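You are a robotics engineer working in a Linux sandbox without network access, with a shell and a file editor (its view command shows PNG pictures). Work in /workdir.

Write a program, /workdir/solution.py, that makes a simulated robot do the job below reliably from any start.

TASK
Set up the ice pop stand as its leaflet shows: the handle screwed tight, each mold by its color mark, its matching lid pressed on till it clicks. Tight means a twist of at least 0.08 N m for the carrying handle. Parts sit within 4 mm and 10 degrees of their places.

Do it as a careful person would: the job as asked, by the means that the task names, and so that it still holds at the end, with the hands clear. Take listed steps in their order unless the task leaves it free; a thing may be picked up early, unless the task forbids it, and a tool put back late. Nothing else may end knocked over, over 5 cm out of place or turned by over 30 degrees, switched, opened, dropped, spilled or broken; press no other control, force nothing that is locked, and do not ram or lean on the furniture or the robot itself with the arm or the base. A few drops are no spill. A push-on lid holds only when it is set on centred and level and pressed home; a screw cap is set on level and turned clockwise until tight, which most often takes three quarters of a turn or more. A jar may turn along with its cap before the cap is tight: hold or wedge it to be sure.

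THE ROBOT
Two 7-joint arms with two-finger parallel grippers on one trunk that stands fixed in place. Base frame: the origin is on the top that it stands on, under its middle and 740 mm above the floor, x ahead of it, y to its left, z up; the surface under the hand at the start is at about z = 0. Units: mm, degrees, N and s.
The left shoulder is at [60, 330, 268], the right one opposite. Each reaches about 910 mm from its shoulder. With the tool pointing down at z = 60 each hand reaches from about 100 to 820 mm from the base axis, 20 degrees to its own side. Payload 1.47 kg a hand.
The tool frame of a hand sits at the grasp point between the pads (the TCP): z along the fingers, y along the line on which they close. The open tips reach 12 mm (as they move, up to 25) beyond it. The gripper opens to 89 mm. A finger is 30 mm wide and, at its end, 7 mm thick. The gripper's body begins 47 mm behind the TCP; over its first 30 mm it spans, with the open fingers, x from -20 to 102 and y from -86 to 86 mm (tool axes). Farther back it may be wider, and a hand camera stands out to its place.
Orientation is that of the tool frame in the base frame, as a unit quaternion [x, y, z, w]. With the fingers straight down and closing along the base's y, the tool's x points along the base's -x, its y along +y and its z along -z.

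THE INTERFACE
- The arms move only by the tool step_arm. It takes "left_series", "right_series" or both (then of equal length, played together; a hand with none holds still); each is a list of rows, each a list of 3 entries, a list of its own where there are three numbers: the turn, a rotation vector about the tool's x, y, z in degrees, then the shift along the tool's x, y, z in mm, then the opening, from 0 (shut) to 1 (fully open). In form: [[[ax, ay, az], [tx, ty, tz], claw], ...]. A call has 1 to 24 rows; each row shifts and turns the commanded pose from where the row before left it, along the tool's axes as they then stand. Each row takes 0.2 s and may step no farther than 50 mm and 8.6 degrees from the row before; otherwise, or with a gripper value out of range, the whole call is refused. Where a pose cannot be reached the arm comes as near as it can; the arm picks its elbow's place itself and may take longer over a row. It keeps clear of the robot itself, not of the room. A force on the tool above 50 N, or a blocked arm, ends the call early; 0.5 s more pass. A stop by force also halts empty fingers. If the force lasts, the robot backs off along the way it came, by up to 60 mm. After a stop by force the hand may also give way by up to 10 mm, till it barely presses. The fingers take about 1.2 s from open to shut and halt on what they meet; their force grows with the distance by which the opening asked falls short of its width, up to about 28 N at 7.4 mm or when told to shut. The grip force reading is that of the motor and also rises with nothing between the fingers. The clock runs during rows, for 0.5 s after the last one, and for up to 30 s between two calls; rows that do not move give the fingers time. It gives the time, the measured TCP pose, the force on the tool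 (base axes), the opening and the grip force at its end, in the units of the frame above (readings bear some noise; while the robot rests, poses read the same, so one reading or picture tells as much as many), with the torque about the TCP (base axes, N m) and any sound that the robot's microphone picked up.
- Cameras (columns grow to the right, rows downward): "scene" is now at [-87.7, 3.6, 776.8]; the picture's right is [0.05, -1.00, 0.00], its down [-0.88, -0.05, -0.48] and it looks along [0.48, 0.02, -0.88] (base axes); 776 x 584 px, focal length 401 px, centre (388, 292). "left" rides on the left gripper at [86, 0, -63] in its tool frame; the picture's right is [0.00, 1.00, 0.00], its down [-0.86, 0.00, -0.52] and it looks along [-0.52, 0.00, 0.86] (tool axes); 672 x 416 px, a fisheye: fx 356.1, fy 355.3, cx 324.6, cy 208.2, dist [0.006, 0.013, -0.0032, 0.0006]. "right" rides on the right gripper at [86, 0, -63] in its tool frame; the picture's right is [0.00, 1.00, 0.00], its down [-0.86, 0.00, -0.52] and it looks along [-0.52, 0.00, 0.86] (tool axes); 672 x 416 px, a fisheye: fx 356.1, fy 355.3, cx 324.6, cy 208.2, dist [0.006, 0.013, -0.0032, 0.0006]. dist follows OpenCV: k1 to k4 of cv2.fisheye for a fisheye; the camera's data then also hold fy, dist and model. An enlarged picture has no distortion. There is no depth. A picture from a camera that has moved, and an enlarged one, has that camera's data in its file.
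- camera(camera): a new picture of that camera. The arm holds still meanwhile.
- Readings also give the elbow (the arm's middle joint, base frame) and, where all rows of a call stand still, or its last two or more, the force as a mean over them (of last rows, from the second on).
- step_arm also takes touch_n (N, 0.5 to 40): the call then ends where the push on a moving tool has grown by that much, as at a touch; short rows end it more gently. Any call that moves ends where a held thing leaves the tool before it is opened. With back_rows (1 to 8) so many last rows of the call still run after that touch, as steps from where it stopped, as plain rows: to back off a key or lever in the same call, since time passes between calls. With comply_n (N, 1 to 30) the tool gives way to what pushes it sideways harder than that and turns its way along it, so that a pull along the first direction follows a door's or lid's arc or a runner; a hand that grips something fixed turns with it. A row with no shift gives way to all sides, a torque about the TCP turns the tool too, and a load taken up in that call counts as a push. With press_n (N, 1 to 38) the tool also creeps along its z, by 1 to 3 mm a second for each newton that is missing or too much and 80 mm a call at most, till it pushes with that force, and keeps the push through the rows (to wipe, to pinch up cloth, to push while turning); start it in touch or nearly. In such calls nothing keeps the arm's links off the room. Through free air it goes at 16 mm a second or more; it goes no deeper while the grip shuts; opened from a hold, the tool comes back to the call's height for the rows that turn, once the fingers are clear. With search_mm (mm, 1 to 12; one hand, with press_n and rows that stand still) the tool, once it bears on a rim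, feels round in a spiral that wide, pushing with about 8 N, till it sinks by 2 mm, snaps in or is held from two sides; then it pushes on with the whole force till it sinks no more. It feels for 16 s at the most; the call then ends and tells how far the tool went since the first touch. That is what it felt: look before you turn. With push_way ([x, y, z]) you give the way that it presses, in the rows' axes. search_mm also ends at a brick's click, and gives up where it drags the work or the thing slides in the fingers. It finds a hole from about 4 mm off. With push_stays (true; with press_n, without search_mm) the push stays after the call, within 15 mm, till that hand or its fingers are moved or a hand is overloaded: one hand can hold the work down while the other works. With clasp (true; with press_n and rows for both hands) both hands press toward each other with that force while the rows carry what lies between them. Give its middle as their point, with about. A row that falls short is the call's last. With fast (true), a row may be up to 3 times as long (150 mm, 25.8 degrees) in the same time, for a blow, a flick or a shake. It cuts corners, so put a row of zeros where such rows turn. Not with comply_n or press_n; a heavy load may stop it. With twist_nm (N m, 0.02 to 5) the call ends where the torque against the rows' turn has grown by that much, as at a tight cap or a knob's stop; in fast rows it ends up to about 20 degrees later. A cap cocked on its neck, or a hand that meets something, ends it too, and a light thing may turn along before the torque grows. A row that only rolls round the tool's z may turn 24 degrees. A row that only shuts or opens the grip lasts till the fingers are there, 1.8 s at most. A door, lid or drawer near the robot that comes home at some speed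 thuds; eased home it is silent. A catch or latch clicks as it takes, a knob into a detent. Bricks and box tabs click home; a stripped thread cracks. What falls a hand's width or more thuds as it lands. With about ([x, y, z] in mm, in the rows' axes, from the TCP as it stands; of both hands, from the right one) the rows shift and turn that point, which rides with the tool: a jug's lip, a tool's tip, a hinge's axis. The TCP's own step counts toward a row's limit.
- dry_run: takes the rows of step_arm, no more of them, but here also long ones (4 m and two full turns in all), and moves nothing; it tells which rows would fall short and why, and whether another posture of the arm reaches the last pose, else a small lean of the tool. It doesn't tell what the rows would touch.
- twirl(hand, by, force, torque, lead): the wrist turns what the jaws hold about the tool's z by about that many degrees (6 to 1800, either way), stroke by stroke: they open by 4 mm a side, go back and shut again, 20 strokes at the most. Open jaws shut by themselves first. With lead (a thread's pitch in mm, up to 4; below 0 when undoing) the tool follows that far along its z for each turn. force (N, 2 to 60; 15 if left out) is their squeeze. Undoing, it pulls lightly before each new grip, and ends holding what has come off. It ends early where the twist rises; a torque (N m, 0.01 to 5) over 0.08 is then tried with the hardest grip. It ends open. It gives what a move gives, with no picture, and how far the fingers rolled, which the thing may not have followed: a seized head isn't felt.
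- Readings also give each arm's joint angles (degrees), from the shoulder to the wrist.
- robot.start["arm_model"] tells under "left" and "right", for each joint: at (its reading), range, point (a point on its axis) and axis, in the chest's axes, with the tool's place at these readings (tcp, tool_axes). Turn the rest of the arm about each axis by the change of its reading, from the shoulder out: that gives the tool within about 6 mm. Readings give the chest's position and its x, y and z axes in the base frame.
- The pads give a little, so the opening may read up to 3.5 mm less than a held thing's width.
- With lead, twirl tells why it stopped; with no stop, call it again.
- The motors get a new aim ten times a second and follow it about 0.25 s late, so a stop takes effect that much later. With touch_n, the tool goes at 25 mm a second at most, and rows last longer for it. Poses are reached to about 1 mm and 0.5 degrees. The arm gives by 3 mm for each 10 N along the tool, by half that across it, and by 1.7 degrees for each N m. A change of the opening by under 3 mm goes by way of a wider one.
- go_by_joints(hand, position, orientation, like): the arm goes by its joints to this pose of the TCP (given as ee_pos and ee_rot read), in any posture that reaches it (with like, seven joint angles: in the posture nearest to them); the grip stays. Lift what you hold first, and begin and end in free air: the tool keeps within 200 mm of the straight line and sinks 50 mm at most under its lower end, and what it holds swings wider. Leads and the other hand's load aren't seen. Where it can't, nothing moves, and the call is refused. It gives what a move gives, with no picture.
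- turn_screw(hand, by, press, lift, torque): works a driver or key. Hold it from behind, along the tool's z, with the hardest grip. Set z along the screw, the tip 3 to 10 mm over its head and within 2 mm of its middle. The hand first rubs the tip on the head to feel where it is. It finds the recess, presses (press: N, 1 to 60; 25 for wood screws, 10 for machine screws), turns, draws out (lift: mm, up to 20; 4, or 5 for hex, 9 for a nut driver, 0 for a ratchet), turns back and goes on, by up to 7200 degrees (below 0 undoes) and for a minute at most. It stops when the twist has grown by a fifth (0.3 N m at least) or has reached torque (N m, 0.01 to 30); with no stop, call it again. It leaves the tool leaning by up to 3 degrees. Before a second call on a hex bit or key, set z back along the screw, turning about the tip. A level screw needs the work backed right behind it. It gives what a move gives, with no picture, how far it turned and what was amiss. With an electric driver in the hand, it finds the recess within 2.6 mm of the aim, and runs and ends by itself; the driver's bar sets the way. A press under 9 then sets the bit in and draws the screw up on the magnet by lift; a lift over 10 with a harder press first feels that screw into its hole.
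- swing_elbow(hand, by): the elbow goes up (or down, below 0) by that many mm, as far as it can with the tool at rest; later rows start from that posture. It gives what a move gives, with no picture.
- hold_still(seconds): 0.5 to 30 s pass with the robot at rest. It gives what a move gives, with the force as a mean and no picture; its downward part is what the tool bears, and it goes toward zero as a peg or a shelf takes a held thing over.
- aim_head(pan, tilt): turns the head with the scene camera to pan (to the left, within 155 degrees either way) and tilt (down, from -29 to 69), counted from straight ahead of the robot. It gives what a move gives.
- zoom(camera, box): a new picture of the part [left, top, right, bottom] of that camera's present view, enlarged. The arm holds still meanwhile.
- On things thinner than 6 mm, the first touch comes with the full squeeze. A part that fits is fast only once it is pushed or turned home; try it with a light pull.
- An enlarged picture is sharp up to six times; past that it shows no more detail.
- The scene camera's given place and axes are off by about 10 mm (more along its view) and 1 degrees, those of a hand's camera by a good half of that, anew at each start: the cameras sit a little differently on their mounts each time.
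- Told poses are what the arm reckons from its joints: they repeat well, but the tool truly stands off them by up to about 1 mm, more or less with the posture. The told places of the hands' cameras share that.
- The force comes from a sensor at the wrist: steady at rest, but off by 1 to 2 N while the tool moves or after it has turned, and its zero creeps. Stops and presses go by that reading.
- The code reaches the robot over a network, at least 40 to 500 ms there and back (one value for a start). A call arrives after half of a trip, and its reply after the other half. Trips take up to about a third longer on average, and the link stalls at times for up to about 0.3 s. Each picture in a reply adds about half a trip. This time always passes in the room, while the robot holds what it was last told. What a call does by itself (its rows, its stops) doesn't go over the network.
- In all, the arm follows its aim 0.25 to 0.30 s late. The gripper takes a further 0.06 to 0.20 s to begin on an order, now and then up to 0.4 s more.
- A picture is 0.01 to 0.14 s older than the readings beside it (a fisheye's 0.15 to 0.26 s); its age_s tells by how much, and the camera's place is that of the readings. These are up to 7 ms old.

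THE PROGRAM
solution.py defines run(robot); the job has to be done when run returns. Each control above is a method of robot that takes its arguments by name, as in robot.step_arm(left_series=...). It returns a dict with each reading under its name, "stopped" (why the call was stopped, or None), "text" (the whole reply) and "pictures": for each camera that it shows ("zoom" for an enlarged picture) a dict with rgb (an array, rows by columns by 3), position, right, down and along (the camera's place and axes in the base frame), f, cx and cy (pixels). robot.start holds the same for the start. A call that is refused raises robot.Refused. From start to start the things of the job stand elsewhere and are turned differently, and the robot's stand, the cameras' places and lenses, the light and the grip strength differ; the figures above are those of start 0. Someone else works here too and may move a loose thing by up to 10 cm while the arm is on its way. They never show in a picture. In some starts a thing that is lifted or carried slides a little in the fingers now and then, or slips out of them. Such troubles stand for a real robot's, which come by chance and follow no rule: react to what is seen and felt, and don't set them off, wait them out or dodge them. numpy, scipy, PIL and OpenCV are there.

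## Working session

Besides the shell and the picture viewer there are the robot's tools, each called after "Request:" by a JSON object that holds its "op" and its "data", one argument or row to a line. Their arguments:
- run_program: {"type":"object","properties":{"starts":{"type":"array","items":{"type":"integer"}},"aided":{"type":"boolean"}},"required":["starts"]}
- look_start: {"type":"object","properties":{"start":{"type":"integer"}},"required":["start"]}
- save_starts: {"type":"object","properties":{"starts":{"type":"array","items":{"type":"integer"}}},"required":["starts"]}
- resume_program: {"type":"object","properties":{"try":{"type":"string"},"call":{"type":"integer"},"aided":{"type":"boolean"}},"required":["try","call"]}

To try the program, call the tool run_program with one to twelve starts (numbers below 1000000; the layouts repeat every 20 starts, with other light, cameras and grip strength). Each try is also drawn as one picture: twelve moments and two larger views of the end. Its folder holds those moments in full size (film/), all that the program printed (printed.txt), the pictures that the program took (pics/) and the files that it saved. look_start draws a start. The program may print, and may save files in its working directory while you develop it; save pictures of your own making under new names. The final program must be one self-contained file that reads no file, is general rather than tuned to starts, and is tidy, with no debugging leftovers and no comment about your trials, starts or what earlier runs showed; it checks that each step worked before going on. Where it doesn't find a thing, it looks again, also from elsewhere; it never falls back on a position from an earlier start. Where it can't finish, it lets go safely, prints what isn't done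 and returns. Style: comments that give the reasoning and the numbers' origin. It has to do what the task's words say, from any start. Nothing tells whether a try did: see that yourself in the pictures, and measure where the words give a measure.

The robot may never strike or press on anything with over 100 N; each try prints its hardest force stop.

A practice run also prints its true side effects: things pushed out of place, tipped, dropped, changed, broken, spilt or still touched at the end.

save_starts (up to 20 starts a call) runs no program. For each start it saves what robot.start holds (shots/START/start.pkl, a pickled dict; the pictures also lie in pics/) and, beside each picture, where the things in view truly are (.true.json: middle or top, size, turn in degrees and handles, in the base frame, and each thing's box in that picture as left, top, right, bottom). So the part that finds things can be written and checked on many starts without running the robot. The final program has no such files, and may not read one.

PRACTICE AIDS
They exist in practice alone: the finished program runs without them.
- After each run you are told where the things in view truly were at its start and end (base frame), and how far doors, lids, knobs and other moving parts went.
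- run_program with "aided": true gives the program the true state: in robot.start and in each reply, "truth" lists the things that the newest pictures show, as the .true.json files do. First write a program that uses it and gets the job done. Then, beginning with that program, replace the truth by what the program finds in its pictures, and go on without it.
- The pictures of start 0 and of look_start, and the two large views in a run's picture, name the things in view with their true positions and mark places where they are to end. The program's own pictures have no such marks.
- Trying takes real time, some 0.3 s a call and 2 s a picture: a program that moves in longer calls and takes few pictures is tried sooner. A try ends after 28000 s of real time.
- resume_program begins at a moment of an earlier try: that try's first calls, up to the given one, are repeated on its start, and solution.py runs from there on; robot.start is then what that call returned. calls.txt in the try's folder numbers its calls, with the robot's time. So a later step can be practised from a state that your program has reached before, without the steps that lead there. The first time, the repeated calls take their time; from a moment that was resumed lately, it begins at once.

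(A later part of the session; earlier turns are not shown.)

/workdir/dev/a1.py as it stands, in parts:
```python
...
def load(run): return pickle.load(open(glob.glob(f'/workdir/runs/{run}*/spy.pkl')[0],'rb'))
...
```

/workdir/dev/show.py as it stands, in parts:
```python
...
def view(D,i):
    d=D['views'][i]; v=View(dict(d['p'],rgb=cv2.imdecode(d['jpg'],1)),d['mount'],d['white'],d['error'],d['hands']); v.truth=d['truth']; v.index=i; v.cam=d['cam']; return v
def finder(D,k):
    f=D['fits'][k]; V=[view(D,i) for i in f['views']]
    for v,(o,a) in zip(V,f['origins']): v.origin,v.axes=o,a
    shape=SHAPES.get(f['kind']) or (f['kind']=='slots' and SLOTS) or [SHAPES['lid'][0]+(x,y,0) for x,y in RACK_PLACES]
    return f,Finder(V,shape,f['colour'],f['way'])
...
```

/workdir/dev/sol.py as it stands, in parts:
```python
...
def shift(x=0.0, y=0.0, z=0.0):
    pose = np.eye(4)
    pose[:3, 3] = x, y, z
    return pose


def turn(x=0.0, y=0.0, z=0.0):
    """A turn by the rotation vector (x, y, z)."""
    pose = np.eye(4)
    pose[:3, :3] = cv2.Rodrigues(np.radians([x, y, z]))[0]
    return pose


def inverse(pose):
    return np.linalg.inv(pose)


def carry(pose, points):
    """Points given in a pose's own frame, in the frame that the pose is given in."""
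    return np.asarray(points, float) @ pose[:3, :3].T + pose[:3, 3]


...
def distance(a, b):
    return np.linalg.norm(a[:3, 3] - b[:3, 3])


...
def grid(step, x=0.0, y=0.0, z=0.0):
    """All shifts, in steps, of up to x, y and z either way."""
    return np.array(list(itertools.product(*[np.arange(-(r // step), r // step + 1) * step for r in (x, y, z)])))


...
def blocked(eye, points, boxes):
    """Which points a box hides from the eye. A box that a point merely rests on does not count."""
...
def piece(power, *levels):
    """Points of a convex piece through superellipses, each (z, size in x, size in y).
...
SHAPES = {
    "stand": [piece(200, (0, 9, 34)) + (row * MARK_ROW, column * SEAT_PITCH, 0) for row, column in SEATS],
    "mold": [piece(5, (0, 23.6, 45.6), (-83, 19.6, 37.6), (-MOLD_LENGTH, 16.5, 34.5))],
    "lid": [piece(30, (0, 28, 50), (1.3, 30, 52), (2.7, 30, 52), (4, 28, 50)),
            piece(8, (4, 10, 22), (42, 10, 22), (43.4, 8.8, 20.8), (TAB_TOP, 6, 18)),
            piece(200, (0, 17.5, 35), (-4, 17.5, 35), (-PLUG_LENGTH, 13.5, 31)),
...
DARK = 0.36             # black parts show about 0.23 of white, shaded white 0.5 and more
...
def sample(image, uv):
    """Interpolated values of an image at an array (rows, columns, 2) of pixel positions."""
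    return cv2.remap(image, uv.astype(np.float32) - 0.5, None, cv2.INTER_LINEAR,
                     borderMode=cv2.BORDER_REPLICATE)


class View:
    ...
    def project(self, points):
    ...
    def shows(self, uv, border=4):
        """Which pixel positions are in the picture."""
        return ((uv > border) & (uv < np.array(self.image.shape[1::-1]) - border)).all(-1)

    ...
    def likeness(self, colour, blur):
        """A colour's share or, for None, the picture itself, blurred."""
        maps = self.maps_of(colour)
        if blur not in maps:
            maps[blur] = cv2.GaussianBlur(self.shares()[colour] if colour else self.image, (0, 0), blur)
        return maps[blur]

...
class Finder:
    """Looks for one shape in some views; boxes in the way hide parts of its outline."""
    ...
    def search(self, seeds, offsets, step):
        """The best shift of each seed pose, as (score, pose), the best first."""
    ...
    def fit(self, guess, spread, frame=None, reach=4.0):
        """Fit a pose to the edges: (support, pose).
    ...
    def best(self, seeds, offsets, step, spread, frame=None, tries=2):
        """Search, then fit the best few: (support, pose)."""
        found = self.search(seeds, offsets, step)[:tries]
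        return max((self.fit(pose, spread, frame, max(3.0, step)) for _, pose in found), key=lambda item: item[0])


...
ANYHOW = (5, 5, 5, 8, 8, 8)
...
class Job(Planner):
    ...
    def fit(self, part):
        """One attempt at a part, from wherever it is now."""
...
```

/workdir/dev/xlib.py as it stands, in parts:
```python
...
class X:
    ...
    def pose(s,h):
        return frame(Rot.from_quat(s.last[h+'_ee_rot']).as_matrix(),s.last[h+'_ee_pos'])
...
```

View /workdir/pics/a.png

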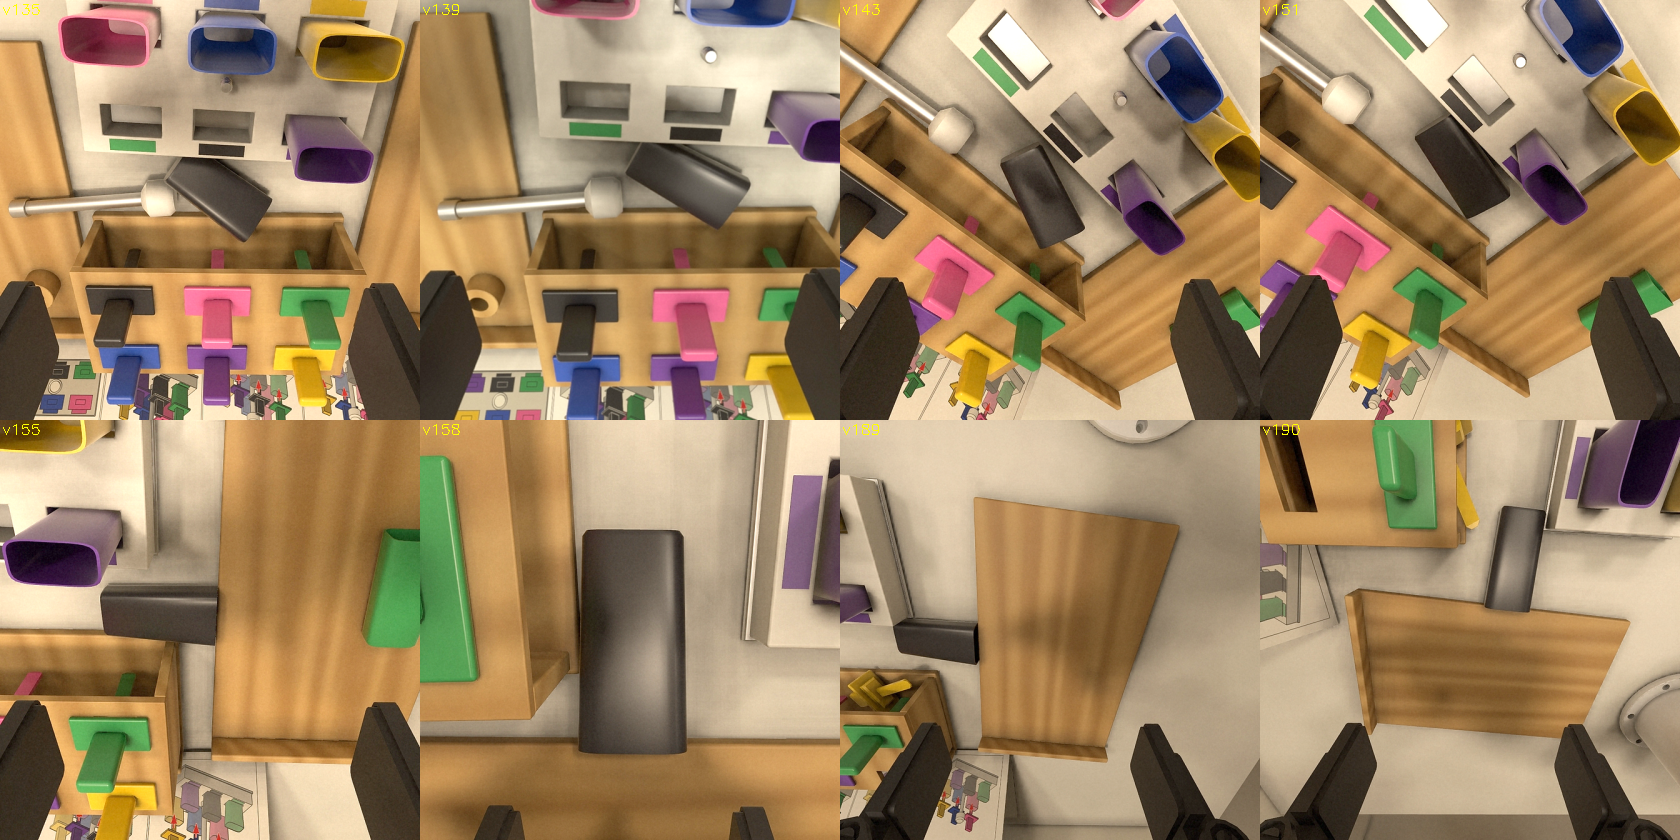

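```bash
cd /workdir/dev; python3 -c "
import json,numpy as np
for n in range(20):
    T=json.load(open(f'/workdir/shots/{n}/pics/000_scene.true.json'))['things']
    if n==0: print([(t['name'],t['size']) for t in T if t['name'] not in ('pop mold','stick lid')])
    L=[t['centre'][:2] for t in T if t['name']=='stick lid']; c=np.mean(L,0)
    print(n,len(L),[(t['name'][:12],(np.array(t['centre'][:2])-c).round().tolist(),round(t['yaw'])) for t in T if t['name'] not in ('pop stand','carrying handle','pop mold','stick lid')])
" | cut -c1-260; cat ../src/10_geometry.py | sed -n 1,159p
```

```text
[('pop stand', [210.0, 120.0, 49.0]), ('carrying handle', [32.0, 32.0, 143.0]), ('lid rack', [230.0, 140.0, 80.0]), ('ice pop leaflet', [420.0, 193.0, 265.0])]
0 6 [('lid rack', [5.0, 0.0], -90), ('ice pop leaf', [185.0, -11.0], -91)]
1 6 [('ice pop leaf', [176.0, -14.0], -90), ('handle board', [-70.0, -220.0], -90)]
2 6 [('handle board', [-70.0, -220.0], -90), ('lid rack', [5.0, 0.0], -90)]
3 6 [('handle board', [-83.0, -229.0], -92), ('ice pop leaf', [185.0, -8.0], -92)]
4 6 [('lid rack', [5.0, 0.0], -90), ('mold board', [-70.0, 220.0], -90)]
5 6 [('handle board', [-75.0, -226.0], -89), ('ice pop leaf', [176.0, -14.0], -90)]
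6 6 [('lid rack', [5.0, 0.0], -90), ('ice pop leaf', [176.0, -14.0], -90)]
7 6 [('handle board', [-70.0, -220.0], -90), ('lid rack', [5.0, 0.0], -90)]
8 6 [('handle board', [-70.0, -220.0], -90), ('mold board', [-86.0, 227.0], -88)]
9 6 [('ice pop leaf', [192.0, -18.0], -90), ('lid rack', [5.0, 0.0], -90)]
10 6 [('lid rack', [5.0, 0.0], -90), ('ice pop leaf', [183.0, 3.0], -90)]
11 6 [('lid rack', [5.0, 0.0], -90), ('handle board', [-70.0, -220.0], -90)]
12 6 [('ice pop leaf', [187.0, -26.0], -90), ('lid rack', [5.0, 0.0], -90)]
13 6 [('handle board', [-94.0, -236.0], -88), ('lid rack', [5.0, 0.0], -90)]
14 6 [('lid rack', [5.0, 0.0], -90), ('mold board', [-78.0, 227.0], -89)]
15 6 [('ice pop leaf', [176.0, -14.0], -90), ('handle board', [-70.0, -220.0], -90)]
16 6 [('handle board', [-70.0, -220.0], -90), ('lid rack', [5.0, 0.0], -90)]
17 6 [('handle board', [-80.0, -224.0], -89), ('ice pop leaf', [185.0, -35.0], -92)]
18 6 [('handle board', [-75.0, -232.0], -88), ('lid rack', [5.0, 0.0], -90)]
19 6 [('handle board', [-70.0, -220.0], -90), ('lid rack', [5.0, 0.0], -90)]
import contextlib
import itertools
import re

import cv2
import numpy as np
from scipy.optimize import least_squares, linear_sum_assignment
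from scipy.spatial.distance import cdist
from scipy.spatial.transform import Rotation

# ---------------------------------------------------------------------------
# Poses: 4 x 4 matrices; mm and degrees throughout
# ---------------------------------------------------------------------------


def shift(x=0.0, y=0.0, z=0.0):
    pose = np.eye(4)
    pose[:3, 3] = x, y, z
    return pose


def turn(x=0.0, y=0.0, z=0.0):
    """A turn by the rotation vector (x, y, z)."""
    pose = np.eye(4)
    pose[:3, :3] = cv2.Rodrigues(np.radians([x, y, z]))[0]
    return pose


def inverse(pose):
    return np.linalg.inv(pose)


def carry(pose, points):
    """Points given in a pose's own frame, in the frame that the pose is given in."""
    return np.asarray(points, float) @ pose[:3, :3].T + pose[:3, 3]


def rotation_vector(matrix):
    return Rotation.from_matrix(matrix[:3, :3]).as_rotvec(degrees=True)


def nudge(pose, change, pivot=None):
    """The pose shifted by change[:3] and turned by change[3:] about a pivot, in the outer axes."""
    pivot = pose[:3, 3] if pivot is None else pivot
    return shift(*(pivot + change[:3])) @ turn(*change[3:]) @ shift(*-pivot) @ pose


def level_with(pose, other):
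    """The pose moved straight up or down to the other's height."""
    return shift(z=other[2, 3] - pose[2, 3]) @ pose


def raised(pose, height):
    """The pose moved straight up to a height, if it is lower."""
    return shift(z=max(0.0, height - pose[2, 3])) @ pose


def heading(pose):
    """How far a pose is turned about the vertical, read off its y axis."""
    return np.degrees(np.arctan2(-pose[0, 1], pose[1, 1]))


def angle_between(a, b):
    return np.degrees(np.arctan2(np.linalg.norm(np.cross(a, b)), np.dot(a, b)))


def distance(a, b):
    return np.linalg.norm(a[:3, 3] - b[:3, 3])


def misturn(a, b):
    return np.degrees(np.arccos(np.clip((np.sum(a[:3, :3] * b[:3, :3]) - 1) / 2, -1, 1)))


def pointing_down(yaw=0.0, lean=0.0):
    """The tool from above. At yaw 0 its camera is on the -x side; it leans toward the camera."""
    return turn(z=yaw) @ turn(y=180.0 - lean)


def glide(start, goal, shares, extra_roll=0.0):
    """Poses at these shares of the way: z swings the short way while the tool rolls about it."""
    swing = np.cross(start[:3, 2], goal[:3, 2])
    swing *= angle_between(start[:3, 2], goal[:3, 2]) / (np.linalg.norm(swing) + 1e-12)
    roll = heading(inverse(turn(*swing) @ start) @ goal) + extra_roll
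    poses = np.array([turn(*(s * swing)) @ start @ turn(z=s * roll) for s in shares])
    poses[:, :3, 3] = start[:3, 3] + np.outer(shares, goal[:3, 3] - start[:3, 3])
    return poses


def stepped(start, corners, stride, twist=8.0):
    """Poses from the start through the corners, at most stride mm and twist degrees apart."""
    poses = []
    for corner in corners:
        size = max(distance(start, corner) / stride, misturn(start, corner) / twist)
        count = max(1, int(np.ceil(size)))
        poses.extend(glide(start, corner, np.arange(1, count + 1) / count))
        start = corner
    return poses


def grid(step, x=0.0, y=0.0, z=0.0):
    """All shifts, in steps, of up to x, y and z either way."""
    return np.array(list(itertools.product(*[np.arange(-(r // step), r // step + 1) * step for r in (x, y, z)])))


# A box is the matrix that takes the cube from -1 to 1 onto it, so pose @ box moves it.

def box(x, y, z):
    """The box between these limits."""
    limits = np.array([x, y, z], float)
    return shift(*limits.mean(1)) @ np.diag([*np.ptp(limits, axis=1) / 2, 1.0])


def beam(a, b, half_width):
    """A square beam from point a to point b that reaches on past both by most of its half width."""
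    length = np.linalg.norm(b - a)
    lean = np.cross((0, 0, 1), b - a)
    lean *= angle_between((0, 0, 1), b - a) / (np.linalg.norm(lean) + 1e-12)
    across = -half_width, half_width
    return shift(*a) @ turn(*lean) @ box(across, across, (-0.8 * half_width, length + 0.8 * half_width))


def grown(solid, margin):
    return solid @ np.diag([*(1 + margin / np.linalg.norm(solid[:3, :3], axis=0)), 1.0])


def lowest(boxes):
    return (boxes[..., 2, 3] - np.abs(boxes[..., 2, :3]).sum(-1)).min()


def gap(some, others, enough=40.0):
    """The least room between two sets of boxes, by separating axes; below 0 where they overlap."""
    some, others = np.reshape(some, (-1, 4, 4)), np.reshape(others, (-1, 4, 4))
    apart = others[None, :, :3, 3] - some[:, None, :3, 3]
    extent = np.abs(some[:, None, :3, :3]).sum(3) + np.abs(others[None, :, :3, :3]).sum(3)
    i, j = np.nonzero((np.abs(apart) - extent).max(2) < enough)
    if not len(i):
        return enough
    a, b = some[i, :3, :3].transpose(0, 2, 1), others[j, :3, :3].transpose(0, 2, 1)
    axes = np.concatenate([a, b, np.cross(a[:, :, None], b[:, None]).reshape(-1, 9, 3)], 1)
    length = np.linalg.norm(axes, axis=2)
    room = (np.abs(np.einsum("pak,pk->pa", axes, apart[i, j]))
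            - np.abs(axes @ np.concatenate([a, b], 1).transpose(0, 2, 1)).sum(2))
    return min(enough, np.where(length > 1e-3, room / (length + 1e-9), -np.inf).max(1).min())


def blocked(eye, points, boxes):
    """Which points a box hides from the eye. A box that a point merely rests on does not count."""
    if not len(boxes) or not len(points):
        return np.zeros(len(points), bool)
    into = inverse(np.asarray(boxes))
    origin = (into[:, :3, :3] @ eye + into[:, :3, 3])[:, None]
    way = (points - eye) @ into[:, :3, :3].transpose(0, 2, 1) + 1e-12
    low, high = (-1 - origin) / way, (1 - origin) / way
    enter, leave = np.minimum(low, high).max(2), np.maximum(low, high).min(2)
    end = 1 - 4.0 / np.linalg.norm(points - eye, axis=1)
    return ((enter < leave) & (enter > 0) & (enter < end)).any(0)
```

```bash
cd /workdir
cd dev; cat > h4.py <<'E'
# collect the handle's locate triples
from show import *
out=[]
for run in ['022_start127','022_start135','022_start121','022_start125','022_start132','022_start134']:
    D=load(run); seen=set()
    for k,f in enumerate(D['fits']):
        if f['kind']=='handle' and len(f['views']) in (2,3) and f['fn']=='fit' and tuple(f['views']) not in seen:
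            seen.add(tuple(f['views'])); f,F=finder(D,k)
            tr=[t for v in F.views for t in v.truth if t['name']=='carrying handle']
            g=f['args'][0]; m=carry(g,(0,0,85))
            c=np.array(tr[-1]['centre']) if tr else None
            d=np.linalg.norm(c-m) if tr else 999
            out.append(dict(run=run,views=[D['views'][i] for i in f['views']],origins=f['origins'],way=f['way'],guess=g,centre=c,tilt=tr and tr[-1]['tilt'],d=d,k=k))
    print(run,[int(o['d']) for o in out if o['run']==run])
pickle.dump(out,open('/tmp/triples.pkl','wb'))
E
python3 h4.py
```

```text
022_start127 [15, 88, 182, 236, 39, 548, 629, 187, 156, 128, 117, 273, 200, 177, 224, 494, 437]
022_start135 [17, 287, 216, 79, 315, 156, 218, 358, 555, 266, 239, 307]
022_start121 [15, 11, 198, 92, 78, 220, 58, 371, 327, 148, 176, 257, 195, 281, 160, 73]
022_start125 [80, 95, 241, 165, 15, 16, 25, 12, 96, 323, 274, 42, 237, 410, 504, 421, 84, 425, 416, 106, 230, 162, 376, 280, 83]
022_start132 [91, 71, 382, 114, 50, 58, 473, 463, 524, 395, 281, 360, 285, 289, 55, 305]
022_start134 [160, 341, 260, 356, 432, 334, 363, 198, 305, 272]
```

```bash
cd /workdir/dev; cat > h5.py <<'E'
from show import *
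T=pickle.load(open('/tmp/triples.pkl','rb'))
BALL=[piece(2,*[(16.5*np.sin(a),33*np.cos(a),33*np.cos(a)) for a in np.radians(range(-75,76,15))])]
def views(o):
    V=[view(o,i) for i in range(len(o['views']))]
    for v,(a,b) in zip(V,o['origins']): v.origin,v.axes=a,b
    return V
def knobs(V,o,n=8):
    m=carry(o['guess'],(0,0,85))
    F=Finder(V,BALL,None,o['way'])
    seeds=[shift(*s) for s in grid(36,108,108,36)+(m[0],m[1],54)]
    out=[]
    for s,p in F.search(seeds,grid(4,18,18,18),4):
        if all(distance(p,q)>15 for _,q in out): out.append((s,p))
        if len(out)==n: break
    return out
if __name__=='__main__':
  for i,o in enumerate(T):
    if o['d']<120:
        V=views(o); t0=time.time(); K=knobs(V,o)
        print(i,o['run'][-3:],int(o['d']),o['tilt'],' '.join(f"{s:.2f}/{np.linalg.norm(p[:3,3]-o['centre']):.0f}" for s,p in K),f'{time.time()-t0:.1f}s',flush=True)
E
python3 h5.py
```

```text
0 127 15 91 0.33/126 0.27/100 0.26/144 0.23/131 0.22/62 0.22/99 0.22/128 0.20/85 1.4s
1 127 88 91 0.35/124 0.34/56 0.32/88 0.30/126 0.28/99 0.27/60 0.26/97 0.26/150 1.2s
4 127 39 91 0.31/71 0.29/106 0.26/101 0.26/126 0.26/136 0.22/151 0.21/63 0.21/116 1.4s
10 127 117 91 0.34/128 0.29/99 0.27/128 0.24/39 0.23/139 0.22/28 0.21/84 0.21/101 1.5s
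17 135 17 84 0.24/59 0.20/75 0.19/61 0.18/82 0.17/70 0.17/76 0.17/80 0.17/28 1.3s
20 135 79 84 0.22/26 0.22/88 0.20/62 0.20/141 0.18/76 0.17/90 0.16/68 0.16/151 1.3s
29 121 15 91 0.32/111 0.31/154 0.30/144 0.24/141 0.21/60 0.21/92 0.20/137 0.20/52 1.3s
30 121 11 91 0.27/161 0.25/113 0.23/117 0.22/120 0.22/86 0.21/92 0.21/131 0.21/69 1.3s
32 121 92 91 0.30/122 0.27/81 0.24/220 0.24/54 0.21/56 0.21/143 0.21/82 0.20/108 1.2s
33 121 78 91 0.36/122 0.32/58 0.28/77 0.27/79 0.25/113 0.21/56 0.21/132 0.20/138 1.3s
35 121 58 91 0.27/85 0.23/90 0.22/166 0.22/59 0.22/161 0.21/130 0.21/105 0.20/61 1.3s
44 121 73 91 0.44/170 0.25/137 0.24/70 0.24/86 0.23/104 0.22/34 0.21/89 0.21/189 1.3s
45 125 80 81 0.41/123 0.36/60 0.30/49 0.26/210 0.26/69 0.25/117 0.23/118 0.23/40 1.2s
46 125 95 81 0.43/60 0.29/51 0.24/107 0.22/136 0.21/123 0.20/114 0.19/228 0.18/120 1.4s
49 125 15 81 0.42/61 0.34/123 0.32/95 0.29/121 0.23/95 0.23/108 0.22/123 0.20/147 1.4s
50 125 16 81 0.31/58 0.28/44 0.23/78 0.23/121 0.20/106 0.19/143 0.19/122 0.18/121 1.4s
51 125 25 81 0.33/158 0.32/132 0.32/158 0.31/160 0.26/115 0.25/56 0.24/84 0.24/117 1.3s
52 125 12 81 0.36/65 0.26/128 0.24/82 0.23/48 0.22/99 0.22/57 0.22/121 0.21/61 1.4s
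53 125 96 81 0.39/46 0.33/60 0.23/72 0.23/120 0.20/114 0.19/85 0.17/57 0.17/118 1.4s
56 125 42 81 0.26/65 0.25/117 0.25/48 0.20/202 0.19/161 0.19/51 0.16/201 0.16/124 1.4s
61 125 84 81 0.36/62 0.23/45 0.20/107 0.20/120 0.19/114 0.19/121 0.18/73 0.18/102 1.4s
64 125 106 81 0.27/83 0.27/50 0.22/156 0.19/166 0.19/46 0.18/71 0.14/109 0.14/60 1.5s
69 125 83 81 0.40/157 0.28/157 0.26/60 0.23/113 0.23/51 0.23/166 0.23/103 0.22/129 1.3s
70 132 91 51 0.46/61 0.33/52 0.31/36 0.26/122 0.24/94 0.21/89 0.21/141 0.20/209 1.4s
71 132 71 51 0.44/59 0.33/130 0.29/41 0.26/102 0.25/97 0.24/73 0.23/66 0.23/119 1.3s
73 132 114 51 0.48/59 0.27/87 0.27/51 0.25/39 0.23/163 0.23/38 0.22/93 0.22/80 1.2s
74 132 50 51 0.31/41 0.30/59 0.25/110 0.24/119 0.24/118 0.23/137 0.23/160 0.21/75 1.4s
75 132 58 51 0.46/61 0.27/139 0.26/101 0.24/130 0.24/62 0.23/138 0.23/73 0.23/34 1.1s
84 132 55 51 0.28/81 0.27/146 0.27/61 0.26/168 0.26/91 0.26/76 0.25/110 0.23/102 1.0s
```

```bash
cd /workdir/dev; cat > h6.py <<'E'
from h5 import *
def pale(v,p):
    pts=p+grid(6,6,6,6); uv=v.project(pts)[None]
    ok=v.shows(uv)[0]&~blocked(v.origin,pts,v.hands)
    if ok.sum()<10: return None
    px=sample(v.image,uv)[0][ok]
    return np.median(1-px.min(1)/px.max(1)), np.median(px.max(1)), px.max(1).std()
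for i,o in enumerate(T):
    if o['d']<100 and i%2==0:
        V=views(o); K=knobs(V,o,5)
        for s,p in K:
            d=np.linalg.norm(p[:3,3]-o['centre'])
            print(i,f"{s:.2f}/{d:.0f}",'*' if abs(d-59)<4 else ' ',p[:3,3].round(),[None if r is None else np.round(r,2).tolist() for r in [pale(v,p[:3,3]) for v in V]])
E
python3 h6.py | cut -c1-130 | head -70
```

```text
0 0.33/126   [412. -65.  18.] [[0.5600000023841858, 0.7799999713897705, 0.25999999046325684], [0.2199999988079071, 0.2700000107288
0 0.27/100   [268. -65.  22.] [[0.09000000357627869, 0.20999999344348907, 0.009999999776482582], [0.07000000029802322, 0.239999994
0 0.26/144   [208. -69.   2.] [[0.05999999865889549, 0.2800000011920929, 0.05000000074505806], [0.6399999856948853, 0.170000001788
0 0.23/131   [220.  75.  82.] [[0.05000000074505806, 0.5, 0.15000000596046448], [0.07000000029802322, 0.4000000059604645, 0.319999
0 0.22/62 * [300.  79.  22.] [[0.029999999329447746, 1.0499999523162842, 0.10999999940395355], [0.03999999910593033, 1.05999994277
4 0.31/71   [388.  34.   6.] [[0.5699999928474426, 0.3499999940395355, 0.2800000011920929], [0.6299999952316284, 0.600000023841857
4 0.29/106   [264. -70.  22.] [[0.07000000029802322, 0.20999999344348907, 0.009999999776482582], [0.05000000074505806, 0.239999994
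4 0.26/101   [372. 106.  26.] [[0.5400000214576721, 0.5600000023841858, 0.20999999344348907], [0.5899999737739563, 0.4499999880790
4 0.26/126   [408. -66.  38.] [[0.6399999856948853, 0.4099999964237213, 0.28999999165534973], [0.5400000214576721, 0.6999999880790
4 0.26/136   [208. -58.  14.] [[0.05999999865889549, 0.25, 0.05999999865889549], [0.07000000029802322, 0.30000001192092896, 0.0199
20 0.22/26   [166. -64.  42.] [[0.07000000029802322, 0.5, 0.20000000298023224], [0.17000000178813934, 0.2199999988079071, 0.189999
20 0.22/88   [ 222. -144.   22.] [[0.009999999776482582, 1.0, 0.18000000715255737], [0.15000000596046448, 0.3199999928474426, 0.21
20 0.20/62 * [150. -20.  54.] [[0.019999999552965164, 0.8399999737739563, 0.11999999731779099], [0.03999999910593033, 0.7099999785
20 0.20/141   [98. 32.  6.] [[0.05000000074505806, 0.6000000238418579, 0.019999999552965164], [0.029999999329447746, 0.77999997138
20 0.18/76   [146.  -8.  30.] [[0.03999999910593033, 0.6399999856948853, 0.12999999523162842], [0.09000000357627869, 0.52999997138
30 0.27/161   [198.  12.  46.] [[0.029999999329447746, 1.1299999952316284, 0.1599999964237213], [0.03999999910593033, 1.2799999713
30 0.25/113   [ 210. -152.   26.] [[0.15000000596046448, 0.1599999964237213, 0.03999999910593033], [0.10999999940395355, 0.1800000
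30 0.23/117   [ 426. -108.   34.] [[0.20000000298023224, 0.7200000286102295, 0.15000000596046448], [0.46000000834465027, 0.8000000
30 0.22/120   [ 406. -172.   22.] [[0.550000011920929, 0.6000000238418579, 0.2199999988079071], [0.5199999809265137, 0.40999999642
30 0.22/86   [ 266. -172.    2.] [[0.09000000357627869, 0.18000000715255737, 0.009999999776482582], [0.3700000047683716, 0.1199999
32 0.30/122   [ 410. -168.   34.] [[0.6200000047683716, 0.47999998927116394, 0.27000001072883606], [0.7400000095367432, 0.31999999
32 0.27/81   [366. -44.   2.] [[0.5899999737739563, 0.3700000047683716, 0.019999999552965164], [0.6000000238418579, 0.660000026226
32 0.24/220   [170.  68.  42.] [[0.05999999865889549, 0.9800000190734863, 0.029999999329447746], [0.07999999821186066, 0.550000011
32 0.24/54   [358. -76.  14.] [[0.6600000262260437, 0.27000001072883606, 0.05000000074505806], [0.47999998927116394, 0.61000001430
32 0.21/56 * [306. -44.  18.] [[0.009999999776482582, 0.8799999952316284, 0.05999999865889549], [0.03999999910593033, 0.6999999880
44 0.44/170   [371.  58.   2.] [[0.6399999856948853, 0.3700000047683716, 0.009999999776482582], [0.4699999988079071, 0.68999999761
44 0.25/137   [391.  10.   6.] [[0.5899999737739563, 0.5699999928474426, 0.14000000059604645], [0.5, 0.7300000190734863, 0.1400000
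44 0.24/70   [ 379. -106.   10.] [[0.6299999952316284, 0.3199999928474426, 0.18000000715255737], [0.10000000149011612, 0.219999998
44 0.24/86   [391. -74.   2.] [[0.5, 0.17000000178813934, 0.03999999910593033], [0.5199999809265137, 0.7900000214576721, 0.1099999
44 0.23/104   [ 395. -158.   30.] [[0.6299999952316284, 0.6299999952316284, 0.20000000298023224], [0.4399999976158142, 0.479999989
46 0.43/60 * [ 182. -136.   34.] [[0.019999999552965164, 0.8199999928474426, 0.10000000149011612], [0.07000000029802322, 0.5600000
46 0.29/51   [ 214. -172.   22.] [[0.07999999821186066, 0.18000000715255737, 0.009999999776482582], [0.07999999821186066, 0.159999
46 0.24/107   [ 142. -172.   18.] [[0.27000001072883606, 0.10999999940395355, 0.07999999821186066], [0.2199999988079071, 0.1899999
46 0.22/136   [166. -16.  42.] [[0.03999999910593033, 0.6399999856948853, 0.20999999344348907], [0.10000000149011612, 1.3700000047
46 0.21/123   [202. -12.  38.] [[0.019999999552965164, 0.9300000071525574, 0.17000000178813934], [0.009999999776482582, 0.86000001
50 0.31/58 * [ 146. -138.   30.] [[0.03999999910593033, 0.699999988079071, 0.019999999552965164], [0.07000000029802322, 0.56000000
50 0.28/44   [ 206. -170.   30.] [[0.07000000029802322, 0.1899999976158142, 0.009999999776482582], [0.05000000074505806, 0.1700000
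50 0.23/78   [ 150. -186.   26.] [[0.12999999523162842, 0.15000000596046448, 0.03999999910593033], [0.07000000029802322, 0.1700000
50 0.23/121   [166. -14.  38.] [[0.029999999329447746, 0.33000001311302185, 0.12999999523162842], [0.10999999940395355, 1.25, 0.40
50 0.20/106   [ 286. -162.   74.] [[0.6399999856948853, 0.5, 0.20999999344348907], [0.5, 0.8299999833106995, 0.03999999910593033],
52 0.36/65   [ 143. -134.   38.] [[0.009999999776482582, 0.9599999785423279, 0.03999999910593033], [0.019999999552965164, 0.839999
52 0.26/128   [167.  -6.  38.] [[0.12999999523162842, 0.25, 0.23999999463558197], [0.029999999329447746, 0.33000001311302185, 0.20
52 0.24/82   [ 151. -190.   18.] [[0.1599999964237213, 0.12999999523162842, 0.029999999329447746], [0.10000000149011612, 0.1599999
52 0.23/48   [ 211. -174.   26.] [[0.20999999344348907, 0.11999999731779099, 0.009999999776482582], [0.07000000029802322, 0.189999
52 0.22/99   [171. -34.  22.] [[0.009999999776482582, 1.0399999618530273, 0.28999999165534973], [0.019999999552965164, 1.080000042
56 0.26/65   [ 143. -132.   38.] [[0.019999999552965164, 0.8999999761581421, 0.05000000074505806], [0.019999999552965164, 0.860000
56 0.25/117   [203. -12.  38.] [[0.009999999776482582, 0.9200000166893005, 0.12999999523162842], [0.029999999329447746, 1.08000004
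56 0.25/48   [ 219. -172.   14.] [[0.019999999552965164, 0.23000000417232513, 0.009999999776482582], [0.1899999976158142, 0.159999
56 0.20/202   [ 59. -12.  98.] [None, None, [0.14000000059604645, 0.23999999463558197, 0.05999999865889549]]
56 0.19/161   [203.   8. 106.] [None, [0.029999999329447746, 1.1200000047683716, 0.07999999821186066], None]
70 0.46/61 * [ 358. -102.  102.] [[0.019999999552965164, 0.9900000095367432, 0.07000000029802322], [0.019999999552965164, 0.949999
70 0.33/52   [ 362. -170.   18.] [[0.6700000166893005, 0.23999999463558197, 0.15000000596046448], [0.5, 0.7599999904632568, 0.25],
70 0.31/36   [ 358. -170.   38.] [[0.6100000143051147, 0.25, 0.20000000298023224], [0.6899999976158142, 0.30000001192092896, 0.25]
70 0.26/122   [ 466. -138.   78.] [[0.5699999928474426, 0.5400000214576721, 0.05000000074505806], [0.14000000059604645, 0.63999998
70 0.24/94   [402. -90.  10.] [[0.009999999776482582, 0.9700000286102295, 0.05000000074505806], [0.7300000190734863, 0.31999999284
74 0.31/41   [ 358. -169.   30.] [[0.5199999809265137, 0.1899999976158142, 0.20000000298023224], [0.7799999713897705, 0.2300000041
74 0.30/59 * [ 358. -101.   98.] [[0.05999999865889549, 0.6399999856948853, 0.019999999552965164], [0.03999999910593033, 0.9599999
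74 0.25/110   [310. -41.  50.] [[0.09000000357627869, 0.28999999165534973, 0.25], [0.019999999552965164, 1.090000033378601, 0.3400
74 0.24/119   [ 306. -249.   18.] [[0.5899999737739563, 0.6800000071525574, 0.07999999821186066], [0.4699999988079071, 1.179999947
74 0.24/118   [ 250. -101.    6.] [[0.029999999329447746, 1.1399999856948853, 0.07000000029802322], [0.23000000417232513, 0.460000
84 0.28/81   [313. -74.  38.] [[0.6899999976158142, 0.18000000715255737, 0.07000000029802322], [0.4300000071525574, 0.709999978542
84 0.27/146   [317.  -2.  70.] [[0.5799999833106995, 0.8399999737739563, 0.17000000178813934], [0.5299999713897705, 0.800000011920
84 0.27/61 * [ 357. -102.  102.] [[0.029999999329447746, 0.7900000214576721, 0.10000000149011612], [0.05999999865889549, 0.7900000
84 0.26/168   [341.  14.   6.] [[0.6399999856948853, 0.3100000023841858, 0.05999999865889549], [0.49000000953674316, 0.63999998569
84 0.26/91   [337. -70.  10.] [[0.6899999976158142, 0.18000000715255737, 0.03999999910593033], [0.5400000214576721, 0.550000011920
```

```bash
cd /workdir/dev; cat > h6.py <<'E'
from h5 import *
class KnobFinder(Finder):
    def contrast(self, view, pose, offsets, step):
        total, count = super().contrast(view, pose, offsets, step)
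        middle = sample(view.likeness(None, 8), view.project(pose[:3, 3] + offsets)[None])[0]
        return np.array([total * (middle.min(1) > np.maximum(0.8 * middle.max(1), DARK)), count])
def knobs(V,o,n=8):
    m=carry(o['guess'],(0,0,85))
    F=KnobFinder(V,BALL,None,o['way'])
    seeds=[shift(*s) for s in grid(36,108,108,36)+(m[0],m[1],66)]
    out=[]
    for s,p in F.search(seeds,grid(4,18,18,18),4):
        if all(distance(p,q)>15 for _,q in out): out.append((s,p))
        if len(out)==n: break
    return out
if __name__=='__main__':
  for i,o in enumerate(T):
    if o['d']<120:
        V=views(o); t0=time.time(); K=knobs(V,o,5)
        print(i,o['run'][-3:],int(o['d']),o['tilt'],' '.join(f"{s:.2f}/{np.linalg.norm(p[:3,3]-o['centre']):.0f}" for s,p in K),f'{time.time()-t0:.1f}s',flush=True)
E
python3 h6.py
```

```text
0 127 15 91 0.28/124 0.23/142 0.21/99 0.21/62 0.19/149 1.8s
1 127 88 91 0.36/146 0.26/174 0.26/60 0.25/123 0.25/173 1.6s
4 127 39 91 0.23/99 0.22/102 0.20/114 0.17/61 0.17/148 1.8s
10 127 117 91 0.17/107 0.16/131 0.15/31 0.14/101 0.13/64 1.8s
17 135 17 84 0.26/81 0.26/59 0.25/45 0.24/32 0.22/75 1.7s
20 135 79 84 0.27/48 0.22/27 0.22/62 0.22/34 0.22/71 1.7s
29 121 15 91 0.23/152 0.22/114 0.18/60 0.18/140 0.15/111 1.7s
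30 121 11 91 0.28/165 0.21/96 0.20/148 0.20/57 0.18/153 1.8s
32 121 92 91 0.27/141 0.21/151 0.20/56 0.19/128 0.18/172 1.6s
33 121 78 91 0.28/143 0.25/161 0.21/62 0.19/97 0.19/163 1.6s
35 121 58 91 0.30/136 0.26/136 0.24/91 0.22/152 0.22/182 1.7s
44 121 73 91 0.29/199 0.22/138 0.21/154 0.20/222 0.19/58 1.7s
45 125 80 81 0.42/60 0.28/131 0.24/152 0.21/64 0.20/42 1.6s
46 125 95 81 0.44/59 0.27/123 0.23/65 0.23/95 0.17/80 1.8s
49 125 15 81 0.38/61 0.29/121 0.22/66 0.20/94 0.18/138 1.4s
50 125 16 81 0.31/58 0.22/74 0.22/113 0.18/121 0.18/123 1.3s
51 125 25 81 0.34/122 0.24/61 0.23/74 0.21/70 0.17/66 1.2s
52 125 12 81 0.35/63 0.25/115 0.23/132 0.21/71 0.16/123 1.3s
53 125 96 81 0.34/60 0.28/113 0.24/73 0.22/125 0.22/63 1.3s
56 125 42 81 0.30/113 0.28/63 0.24/134 0.20/74 0.19/72 1.6s
61 125 84 81 0.36/62 0.27/118 0.23/99 0.22/105 0.19/63 1.7s
64 125 106 81 0.15/134 0.14/66 0.13/95 0.13/67 0.12/63 1.8s
69 125 83 81 0.28/135 0.27/135 0.23/62 0.20/72 0.19/71 1.6s
70 132 91 51 0.45/61 0.27/101 0.24/87 0.19/67 0.18/54 1.7s
71 132 71 51 0.45/59 0.22/77 0.20/81 0.18/51 0.18/55 1.6s
73 132 114 51 0.48/59 0.23/173 0.21/113 0.21/48 0.19/80 1.5s
74 132 50 51 0.33/59 0.15/160 0.15/171 0.14/108 0.14/79 1.7s
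75 132 58 51 0.44/61 0.26/65 0.23/194 0.18/43 0.17/161 1.5s
84 132 55 51 0.22/61 0.19/203 0.17/195 0.16/98 0.15/138 1.6s
```

```bash
cd /workdir/dev; cat > h7.py <<'E'
from h6 import *
def attitudes(step):
    return [turn(z=yaw) @ turn(y=tilt) for tilt in range(0, 181, step) for yaw in np.arange(0, 360, step / max(np.sin(np.radians(tilt)), 0.01))]
def trace(V,o):
    F=Finder(V,SHAPES['handle'],None,o['way'],least_seen=.5)
    shaft=Finder(V,SHAPES['handle'][1:2],None,o['way'])
    seeds=[p@a@shift(z=-130) for _,p in knobs(V,o,6) for a in attitudes(8)]
    seeds=[s for s in seeds if s[2,3]>-5]
    found=shaft.search(seeds,grid(3,3,3,3),4)
    res=[]
    for s,p in found[:8]:
        k=shift(z=130)
        seeds=[p@k@turn(*c)@inverse(k) for c in grid(2.5,5,5)]
        fine=F.search(seeds,grid(1.5,4.5,4.5,4.5),2)
        sup,q=F.fit(fine[0][1],ANYHOW,None,2.0)
        c=F.search([q],grid(1),2)[0][0]
        res.append((sup,s,c,q))
    return res
if __name__=='__main__':
  for i,o in enumerate(T):
    if o['d']<100 and i%2==int(sys.argv[1]):
        V=views(o); t0=time.time(); R=trace(V,o)
        print(i,o['run'][-3:],int(o['d']),' '.join(f"{a:.2f},{s:.2f},{c:.2f}/{np.linalg.norm(carry(q,(0,0,71.5))-o['centre']):.0f}" for a,s,c,q in R),f'{time.time()-t0:.0f}s',flush=True)
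E
export OMP_NUM_THREADS=1; python3 h7.py 0 > /tmp/o0 & python3 h7.py 1 > /tmp/o1; wait; cat /tmp/o0 /tmp/o1
```

```text
0 127 15 0.83,0.39,0.44/1 0.86,0.38,0.44/1 0.47,0.35,0.38/12 0.64,0.34,0.39/9 0.53,0.34,0.40/6 0.29,0.24,0.30/6 0.31,0.22,0.18/118 0.26,0.20,0.18/117 19s
4 127 39 0.59,0.48,0.41/7 0.35,0.42,0.43/7 0.45,0.41,0.48/1 0.44,0.38,0.45/3 0.43,0.37,0.47/5 0.30,0.37,0.35/9 0.37,0.27,0.39/7 0.39,0.24,0.30/17 13s
20 135 79 0.76,0.45,0.44/1 0.70,0.42,0.43/1 0.27,0.41,0.36/22 0.30,0.38,0.39/26 0.33,0.37,0.36/23 0.28,0.37,0.18/37 0.39,0.35,0.26/48 0.31,0.34,0.35/24 18s
30 121 11 0.49,0.45,0.45/4 0.34,0.44,0.43/5 0.37,0.34,0.40/6 0.30,0.34,0.42/6 0.44,0.31,0.28/118 0.47,0.31,0.28/121 0.57,0.31,0.43/2 0.46,0.30,0.29/127 18s
32 121 92 0.59,0.49,0.46/1 0.46,0.44,0.46/3 0.58,0.36,0.49/2 0.44,0.31,0.47/3 0.29,0.29,0.41/4 0.36,0.26,0.27/176 0.40,0.25,0.37/6 0.28,0.25,0.17/83 17s
44 121 73 0.80,0.40,0.45/1 0.33,0.36,0.40/3 0.26,0.26,0.37/6 0.72,0.26,0.49/2 0.63,0.25,0.46/1 0.37,0.23,0.39/3 0.22,0.22,0.18/121 0.24,0.22,0.21/121 14s
46 125 95 0.70,0.44,0.48/2 0.58,0.40,0.50/4 0.64,0.39,0.48/3 0.24,0.34,0.26/28 0.49,0.34,0.51/6 0.39,0.34,0.53/2 0.46,0.34,0.42/14 0.36,0.33,0.34/21 13s
50 125 16 0.49,0.47,0.52/2 0.59,0.42,0.50/5 0.56,0.37,0.50/4 0.50,0.36,0.37/11 0.51,0.28,0.52/2 0.52,0.27,0.26/34 0.46,0.27,0.31/23 0.50,0.27,0.32/20 17s
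52 125 12 0.59,0.50,0.53/2 0.66,0.45,0.50/2 0.50,0.39,0.53/4 0.51,0.33,0.52/4 0.30,0.30,0.37/15 0.44,0.27,0.39/16 0.45,0.26,0.45/7 0.36,0.26,0.30/21 15s
56 125 42 0.51,0.46,0.48/2 0.55,0.41,0.45/6 0.53,0.37,0.47/4 0.43,0.33,0.35/18 0.41,0.32,0.33/22 0.52,0.29,0.51/6 0.36,0.28,0.26/83 0.34,0.28,0.13/80 12s
70 132 91 0.84,0.41,0.59/1 0.85,0.30,0.59/1 0.46,0.30,0.23/12 0.61,0.28,0.49/2 0.53,0.25,0.20/33 0.46,0.24,0.16/23 0.66,0.24,0.47/2 0.53,0.23,0.26/13 15s
74 132 50 0.84,0.46,0.55/1 0.84,0.39,0.55/1 0.11,0.34,0.06/189 0.84,0.34,0.55/1 0.22,0.31,0.23/122 0.57,0.31,0.35/137 0.50,0.30,0.32/141 0.51,0.28,0.23/115 14s
84 132 55 0.83,0.37,0.51/1 0.84,0.31,0.51/1 0.83,0.27,0.51/1 0.57,0.25,0.45/3 0.61,0.24,0.36/5 0.32,0.22,0.15/126 0.23,0.21,0.14/129 0.60,0.20,0.37/4 12s
1 127 88 0.41,0.43,0.43/4 0.79,0.39,0.43/1 0.37,0.39,0.44/4 0.33,0.38,0.41/8 0.42,0.33,0.44/5 0.44,0.33,0.44/5 0.33,0.29,0.44/5 0.42,0.27,0.39/6 16s
17 135 17 0.85,0.45,0.41/1 0.84,0.36,0.41/1 0.34,0.32,0.35/25 0.37,0.32,0.37/24 0.37,0.31,0.37/25 0.85,0.30,0.41/1 0.58,0.30,0.40/9 0.53,0.28,0.39/9 13s
29 121 15 0.69,0.55,0.48/2 0.56,0.50,0.45/3 0.58,0.45,0.44/6 0.69,0.39,0.48/1 0.57,0.33,0.44/4 0.38,0.33,0.27/116 0.35,0.32,0.29/116 0.52,0.31,0.46/3 20s
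33 121 78 0.44,0.40,0.47/3 0.65,0.34,0.50/1 0.33,0.31,0.45/3 0.23,0.28,0.29/116 0.25,0.27,0.41/7 0.21,0.27,0.34/5 0.22,0.26,0.21/116 0.30,0.24,0.26/118 18s
35 121 58 0.21,0.24,0.16/141 0.40,0.22,0.25/127 0.18,0.19,0.12/141 0.26,0.17,0.24/132 0.19,0.17,0.18/141 0.18,0.16,0.10/130 0.21,0.16,0.15/124 0.20,0.15,0.08/130 14s
45 125 80 0.80,0.47,0.56/1 0.61,0.42,0.55/2 0.33,0.39,0.36/3 0.83,0.39,0.56/1 0.54,0.36,0.52/7 0.42,0.35,0.33/23 0.50,0.34,0.41/18 0.82,0.32,0.56/1 13s
49 125 15 0.63,0.42,0.55/3 0.78,0.36,0.52/1 0.58,0.34,0.55/2 0.59,0.29,0.55/3 0.30,0.29,0.24/15 0.57,0.29,0.49/8 0.33,0.27,0.24/26 0.31,0.27,0.30/18 13s
51 125 25 0.46,0.51,0.53/2 0.42,0.46,0.50/4 0.43,0.42,0.48/5 0.52,0.37,0.56/4 0.29,0.32,0.33/15 0.42,0.32,0.38/11 0.45,0.30,0.19/78 0.37,0.29,0.34/16 12s
53 125 96 0.39,0.45,0.53/3 0.44,0.44,0.50/6 0.37,0.37,0.53/1 0.42,0.36,0.51/6 0.32,0.34,0.32/34 0.41,0.33,0.29/81 0.40,0.33,0.43/10 0.43,0.31,0.43/8 16s
61 125 84 0.45,0.54,0.56/2 0.61,0.43,0.51/3 0.53,0.38,0.50/4 0.24,0.36,0.30/39 0.35,0.35,0.31/156 0.31,0.34,0.38/12 0.49,0.34,0.53/1 0.38,0.34,0.37/154 16s
69 125 83 0.70,0.45,0.51/1 0.51,0.41,0.46/4 0.51,0.41,0.47/5 0.48,0.34,0.46/6 0.43,0.33,0.44/8 0.47,0.30,0.41/13 0.44,0.24,0.31/19 0.38,0.24,0.23/78 12s
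71 132 71 0.13,0.42,0.28/69 0.04,0.41,0.25/126 0.12,0.38,0.32/122 0.11,0.37,0.28/123 0.02,0.37,0.10/122 0.16,0.36,0.32/70 0.13,0.32,0.30/124 0.24,0.31,0.36/59 13s
75 132 58 0.78,0.30,0.53/1 0.36,0.28,0.24/101 0.76,0.26,0.52/1 0.44,0.26,0.30/102 0.46,0.24,0.29/98 0.38,0.24,0.33/90 0.42,0.24,0.29/87 0.53,0.22,0.26/82 14s
```

```bash
cd /workdir/dev; cat > h8.py <<'E'
from h7 import *
import os
def coarse(i,V,o):
    p=f'/tmp/coarse{i}.pkl'
    if not os.path.exists(p):
        shaft=Finder(V,SHAPES['handle'][1:2],None,o['way'])
        seeds=[p@a@shift(z=-130) for _,p in knobs(V,o,6) for a in attitudes(8)]
        pickle.dump(shaft.search([s for s in seeds if s[2,3]>-5],grid(3,3,3,3),4)[:10],open(p,'wb'))
    return pickle.load(open(p,'rb'))
def trace(i,V,o):
    F=Finder(V,SHAPES['handle'],None,o['way'],least_seen=.5)
    K=Finder(V,SHAPES['handle'][2:],None,o['way'])
    res=[]; k=shift(z=130)
    for s,p in coarse(i,V,o)[:3]:
        ks,p=K.best([p],grid(1.5,6,6,6),1.5,(3,3,3,1,1,1),p@k,1)
        seeds=[p@k@turn(*c)@inverse(k) for c in grid(1,7,7)]
        fine=F.search(seeds,grid(1,1,1,1),1)
        sup,q=max((F.fit(f[1],(1,1,1,1,1,1),f[1]@k,1.5) for f in fine[:6]),key=lambda r:r[0])
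        res.append((sup,ks,fine[0][0],q))
    return res
if __name__=='__main__':
  for i,o in enumerate(T):
    if o['d']<100 and i%2==int(sys.argv[1]):
        V=views(o); t0=time.time(); R=trace(i,V,o)
        print(i,o['run'][-3:],int(o['d']),' '.join(f"{a:.2f},{s:.2f},{c:.2f}/{np.linalg.norm(carry(q,(0,0,71.5))-o['centre']):.0f}" for a,s,c,q in R),f'{time.time()-t0:.0f}s',flush=True)
E
export OMP_NUM_THREADS=1; python3 h8.py 0 > /tmp/o0 & python3 h8.py 1 > /tmp/o1; wait; cat /tmp/o0 /tmp/o1
```

```text
0 127 15 0.85,0.87,0.44/1 0.85,0.76,0.45/1 0.52,0.69,0.41/10 16s
4 127 39 0.79,0.71,0.45/3 0.84,0.79,0.49/1 0.84,0.74,0.50/1 13s
20 135 79 0.78,0.69,0.44/1 0.78,0.76,0.44/1 0.27,0.00,0.36/20 13s
30 121 11 0.73,0.58,0.48/1 0.55,0.54,0.45/4 0.57,0.61,0.42/5 15s
32 121 92 0.58,0.55,0.47/2 0.50,0.66,0.46/3 0.62,0.71,0.48/1 12s
44 121 73 0.78,0.77,0.48/1 0.54,0.62,0.47/2 0.52,0.45,0.41/6 13s
46 125 95 0.58,0.75,0.52/4 0.56,0.71,0.52/3 0.57,0.61,0.53/4 14s
50 125 16 0.76,0.82,0.53/1 0.76,0.87,0.52/1 0.76,0.78,0.51/1 13s
52 125 12 0.85,0.74,0.55/1 0.85,0.81,0.53/1 0.86,0.81,0.52/1 15s
56 125 42 0.67,0.78,0.53/4 0.71,0.75,0.51/1 0.71,0.76,0.49/1 13s
70 132 91 0.90,0.93,0.55/0 0.89,0.90,0.57/1 0.48,0.52,0.24/15 15s
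74 132 50 0.85,0.81,0.53/1 0.85,0.80,0.55/1 0.16,0.31,0.11/179 16s
84 132 55 0.85,0.83,0.49/1 0.85,0.79,0.50/1 0.83,0.73,0.52/1 14s
1 127 88 0.87,0.80,0.46/1 0.87,0.74,0.47/1 0.45,0.41,0.44/5 13s
17 135 17 0.83,0.76,0.44/1 0.83,0.79,0.45/1 0.48,0.04,0.39/27 14s
29 121 15 0.72,0.48,0.49/1 0.60,0.50,0.47/2 0.57,0.54,0.47/6 15s
33 121 78 0.59,0.56,0.45/2 0.66,0.64,0.51/2 0.65,0.64,0.51/1 14s
35 121 58 0.21,0.03,0.15/143 0.26,0.27,0.17/128 0.22,0.23,0.14/138 12s
45 125 80 0.83,0.84,0.56/1 0.83,0.72,0.58/1 0.34,0.26,0.37/5 12s
49 125 15 0.78,0.78,0.53/1 0.79,0.82,0.54/1 0.78,0.73,0.53/1 14s
51 125 25 0.59,0.43,0.53/1 0.63,0.78,0.51/1 0.65,0.74,0.52/1 13s
53 125 96 0.74,0.78,0.53/1 0.74,0.77,0.53/1 0.74,0.68,0.53/1 13s
61 125 84 0.67,0.77,0.56/1 0.68,0.73,0.56/1 0.68,0.65,0.55/1 13s
69 125 83 0.70,0.69,0.52/1 0.70,0.59,0.50/1 0.71,0.63,0.50/1 12s
71 132 71 0.18,0.45,0.23/64 0.09,0.43,0.19/123 0.08,0.51,0.17/118 13s
75 132 58 0.78,0.85,0.51/1 0.45,0.48,0.27/102 0.75,0.75,0.52/1 13s
```

```bash
cd /workdir/dev; cp sol.py /tmp/sol_022.py; sed -e "s/if o\['d'\]<100 and i%2==int(sys.argv\[1\]):/if o['d']>=100 and i%2==int(sys.argv[1]):/" -e "s/np.linalg.norm(carry(q,(0,0,71.5))-o\['centre'\])/np.linalg.norm(carry(q,(0,0,71.5))-(o['centre'] if o['centre'] is not None else 9999))/" h8.py > h9.py; export OMP_NUM_THREADS=1; (python3 h9.py 0 > /tmp/o0 2>&1 &) ; (python3 h9.py 1 > /tmp/o1 2>&1 &); sleep 5; cat ed.py; cat build.sh
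```

```text
def sub(path, old, new, n=1):
    path='/workdir/src/'+path if not path.startswith('/') else path
    s=open(path).read(); assert s.count(old)>=1, (path, old); assert n!=1 or s.count(old)==1,(path,old,s.count(old)); open(path,'w').write(s.replace(old,new))
def between(path, a, b, new):
    "replace from the start of a up to (not including) b"
    path='/workdir/src/'+path; s=open(path).read(); assert s.count(a)==1,(a,s.count(a)); i=s.index(a); j=s.index(b,i+1) if b else len(s); open(path,'w').write(s[:i]+new+s[j:])
#!/bin/bash
cd /workdir; cat src/*.py "$@" > solution.py; cat src/*.py > dev/sol.py; python3 -m py_compile solution.py
```

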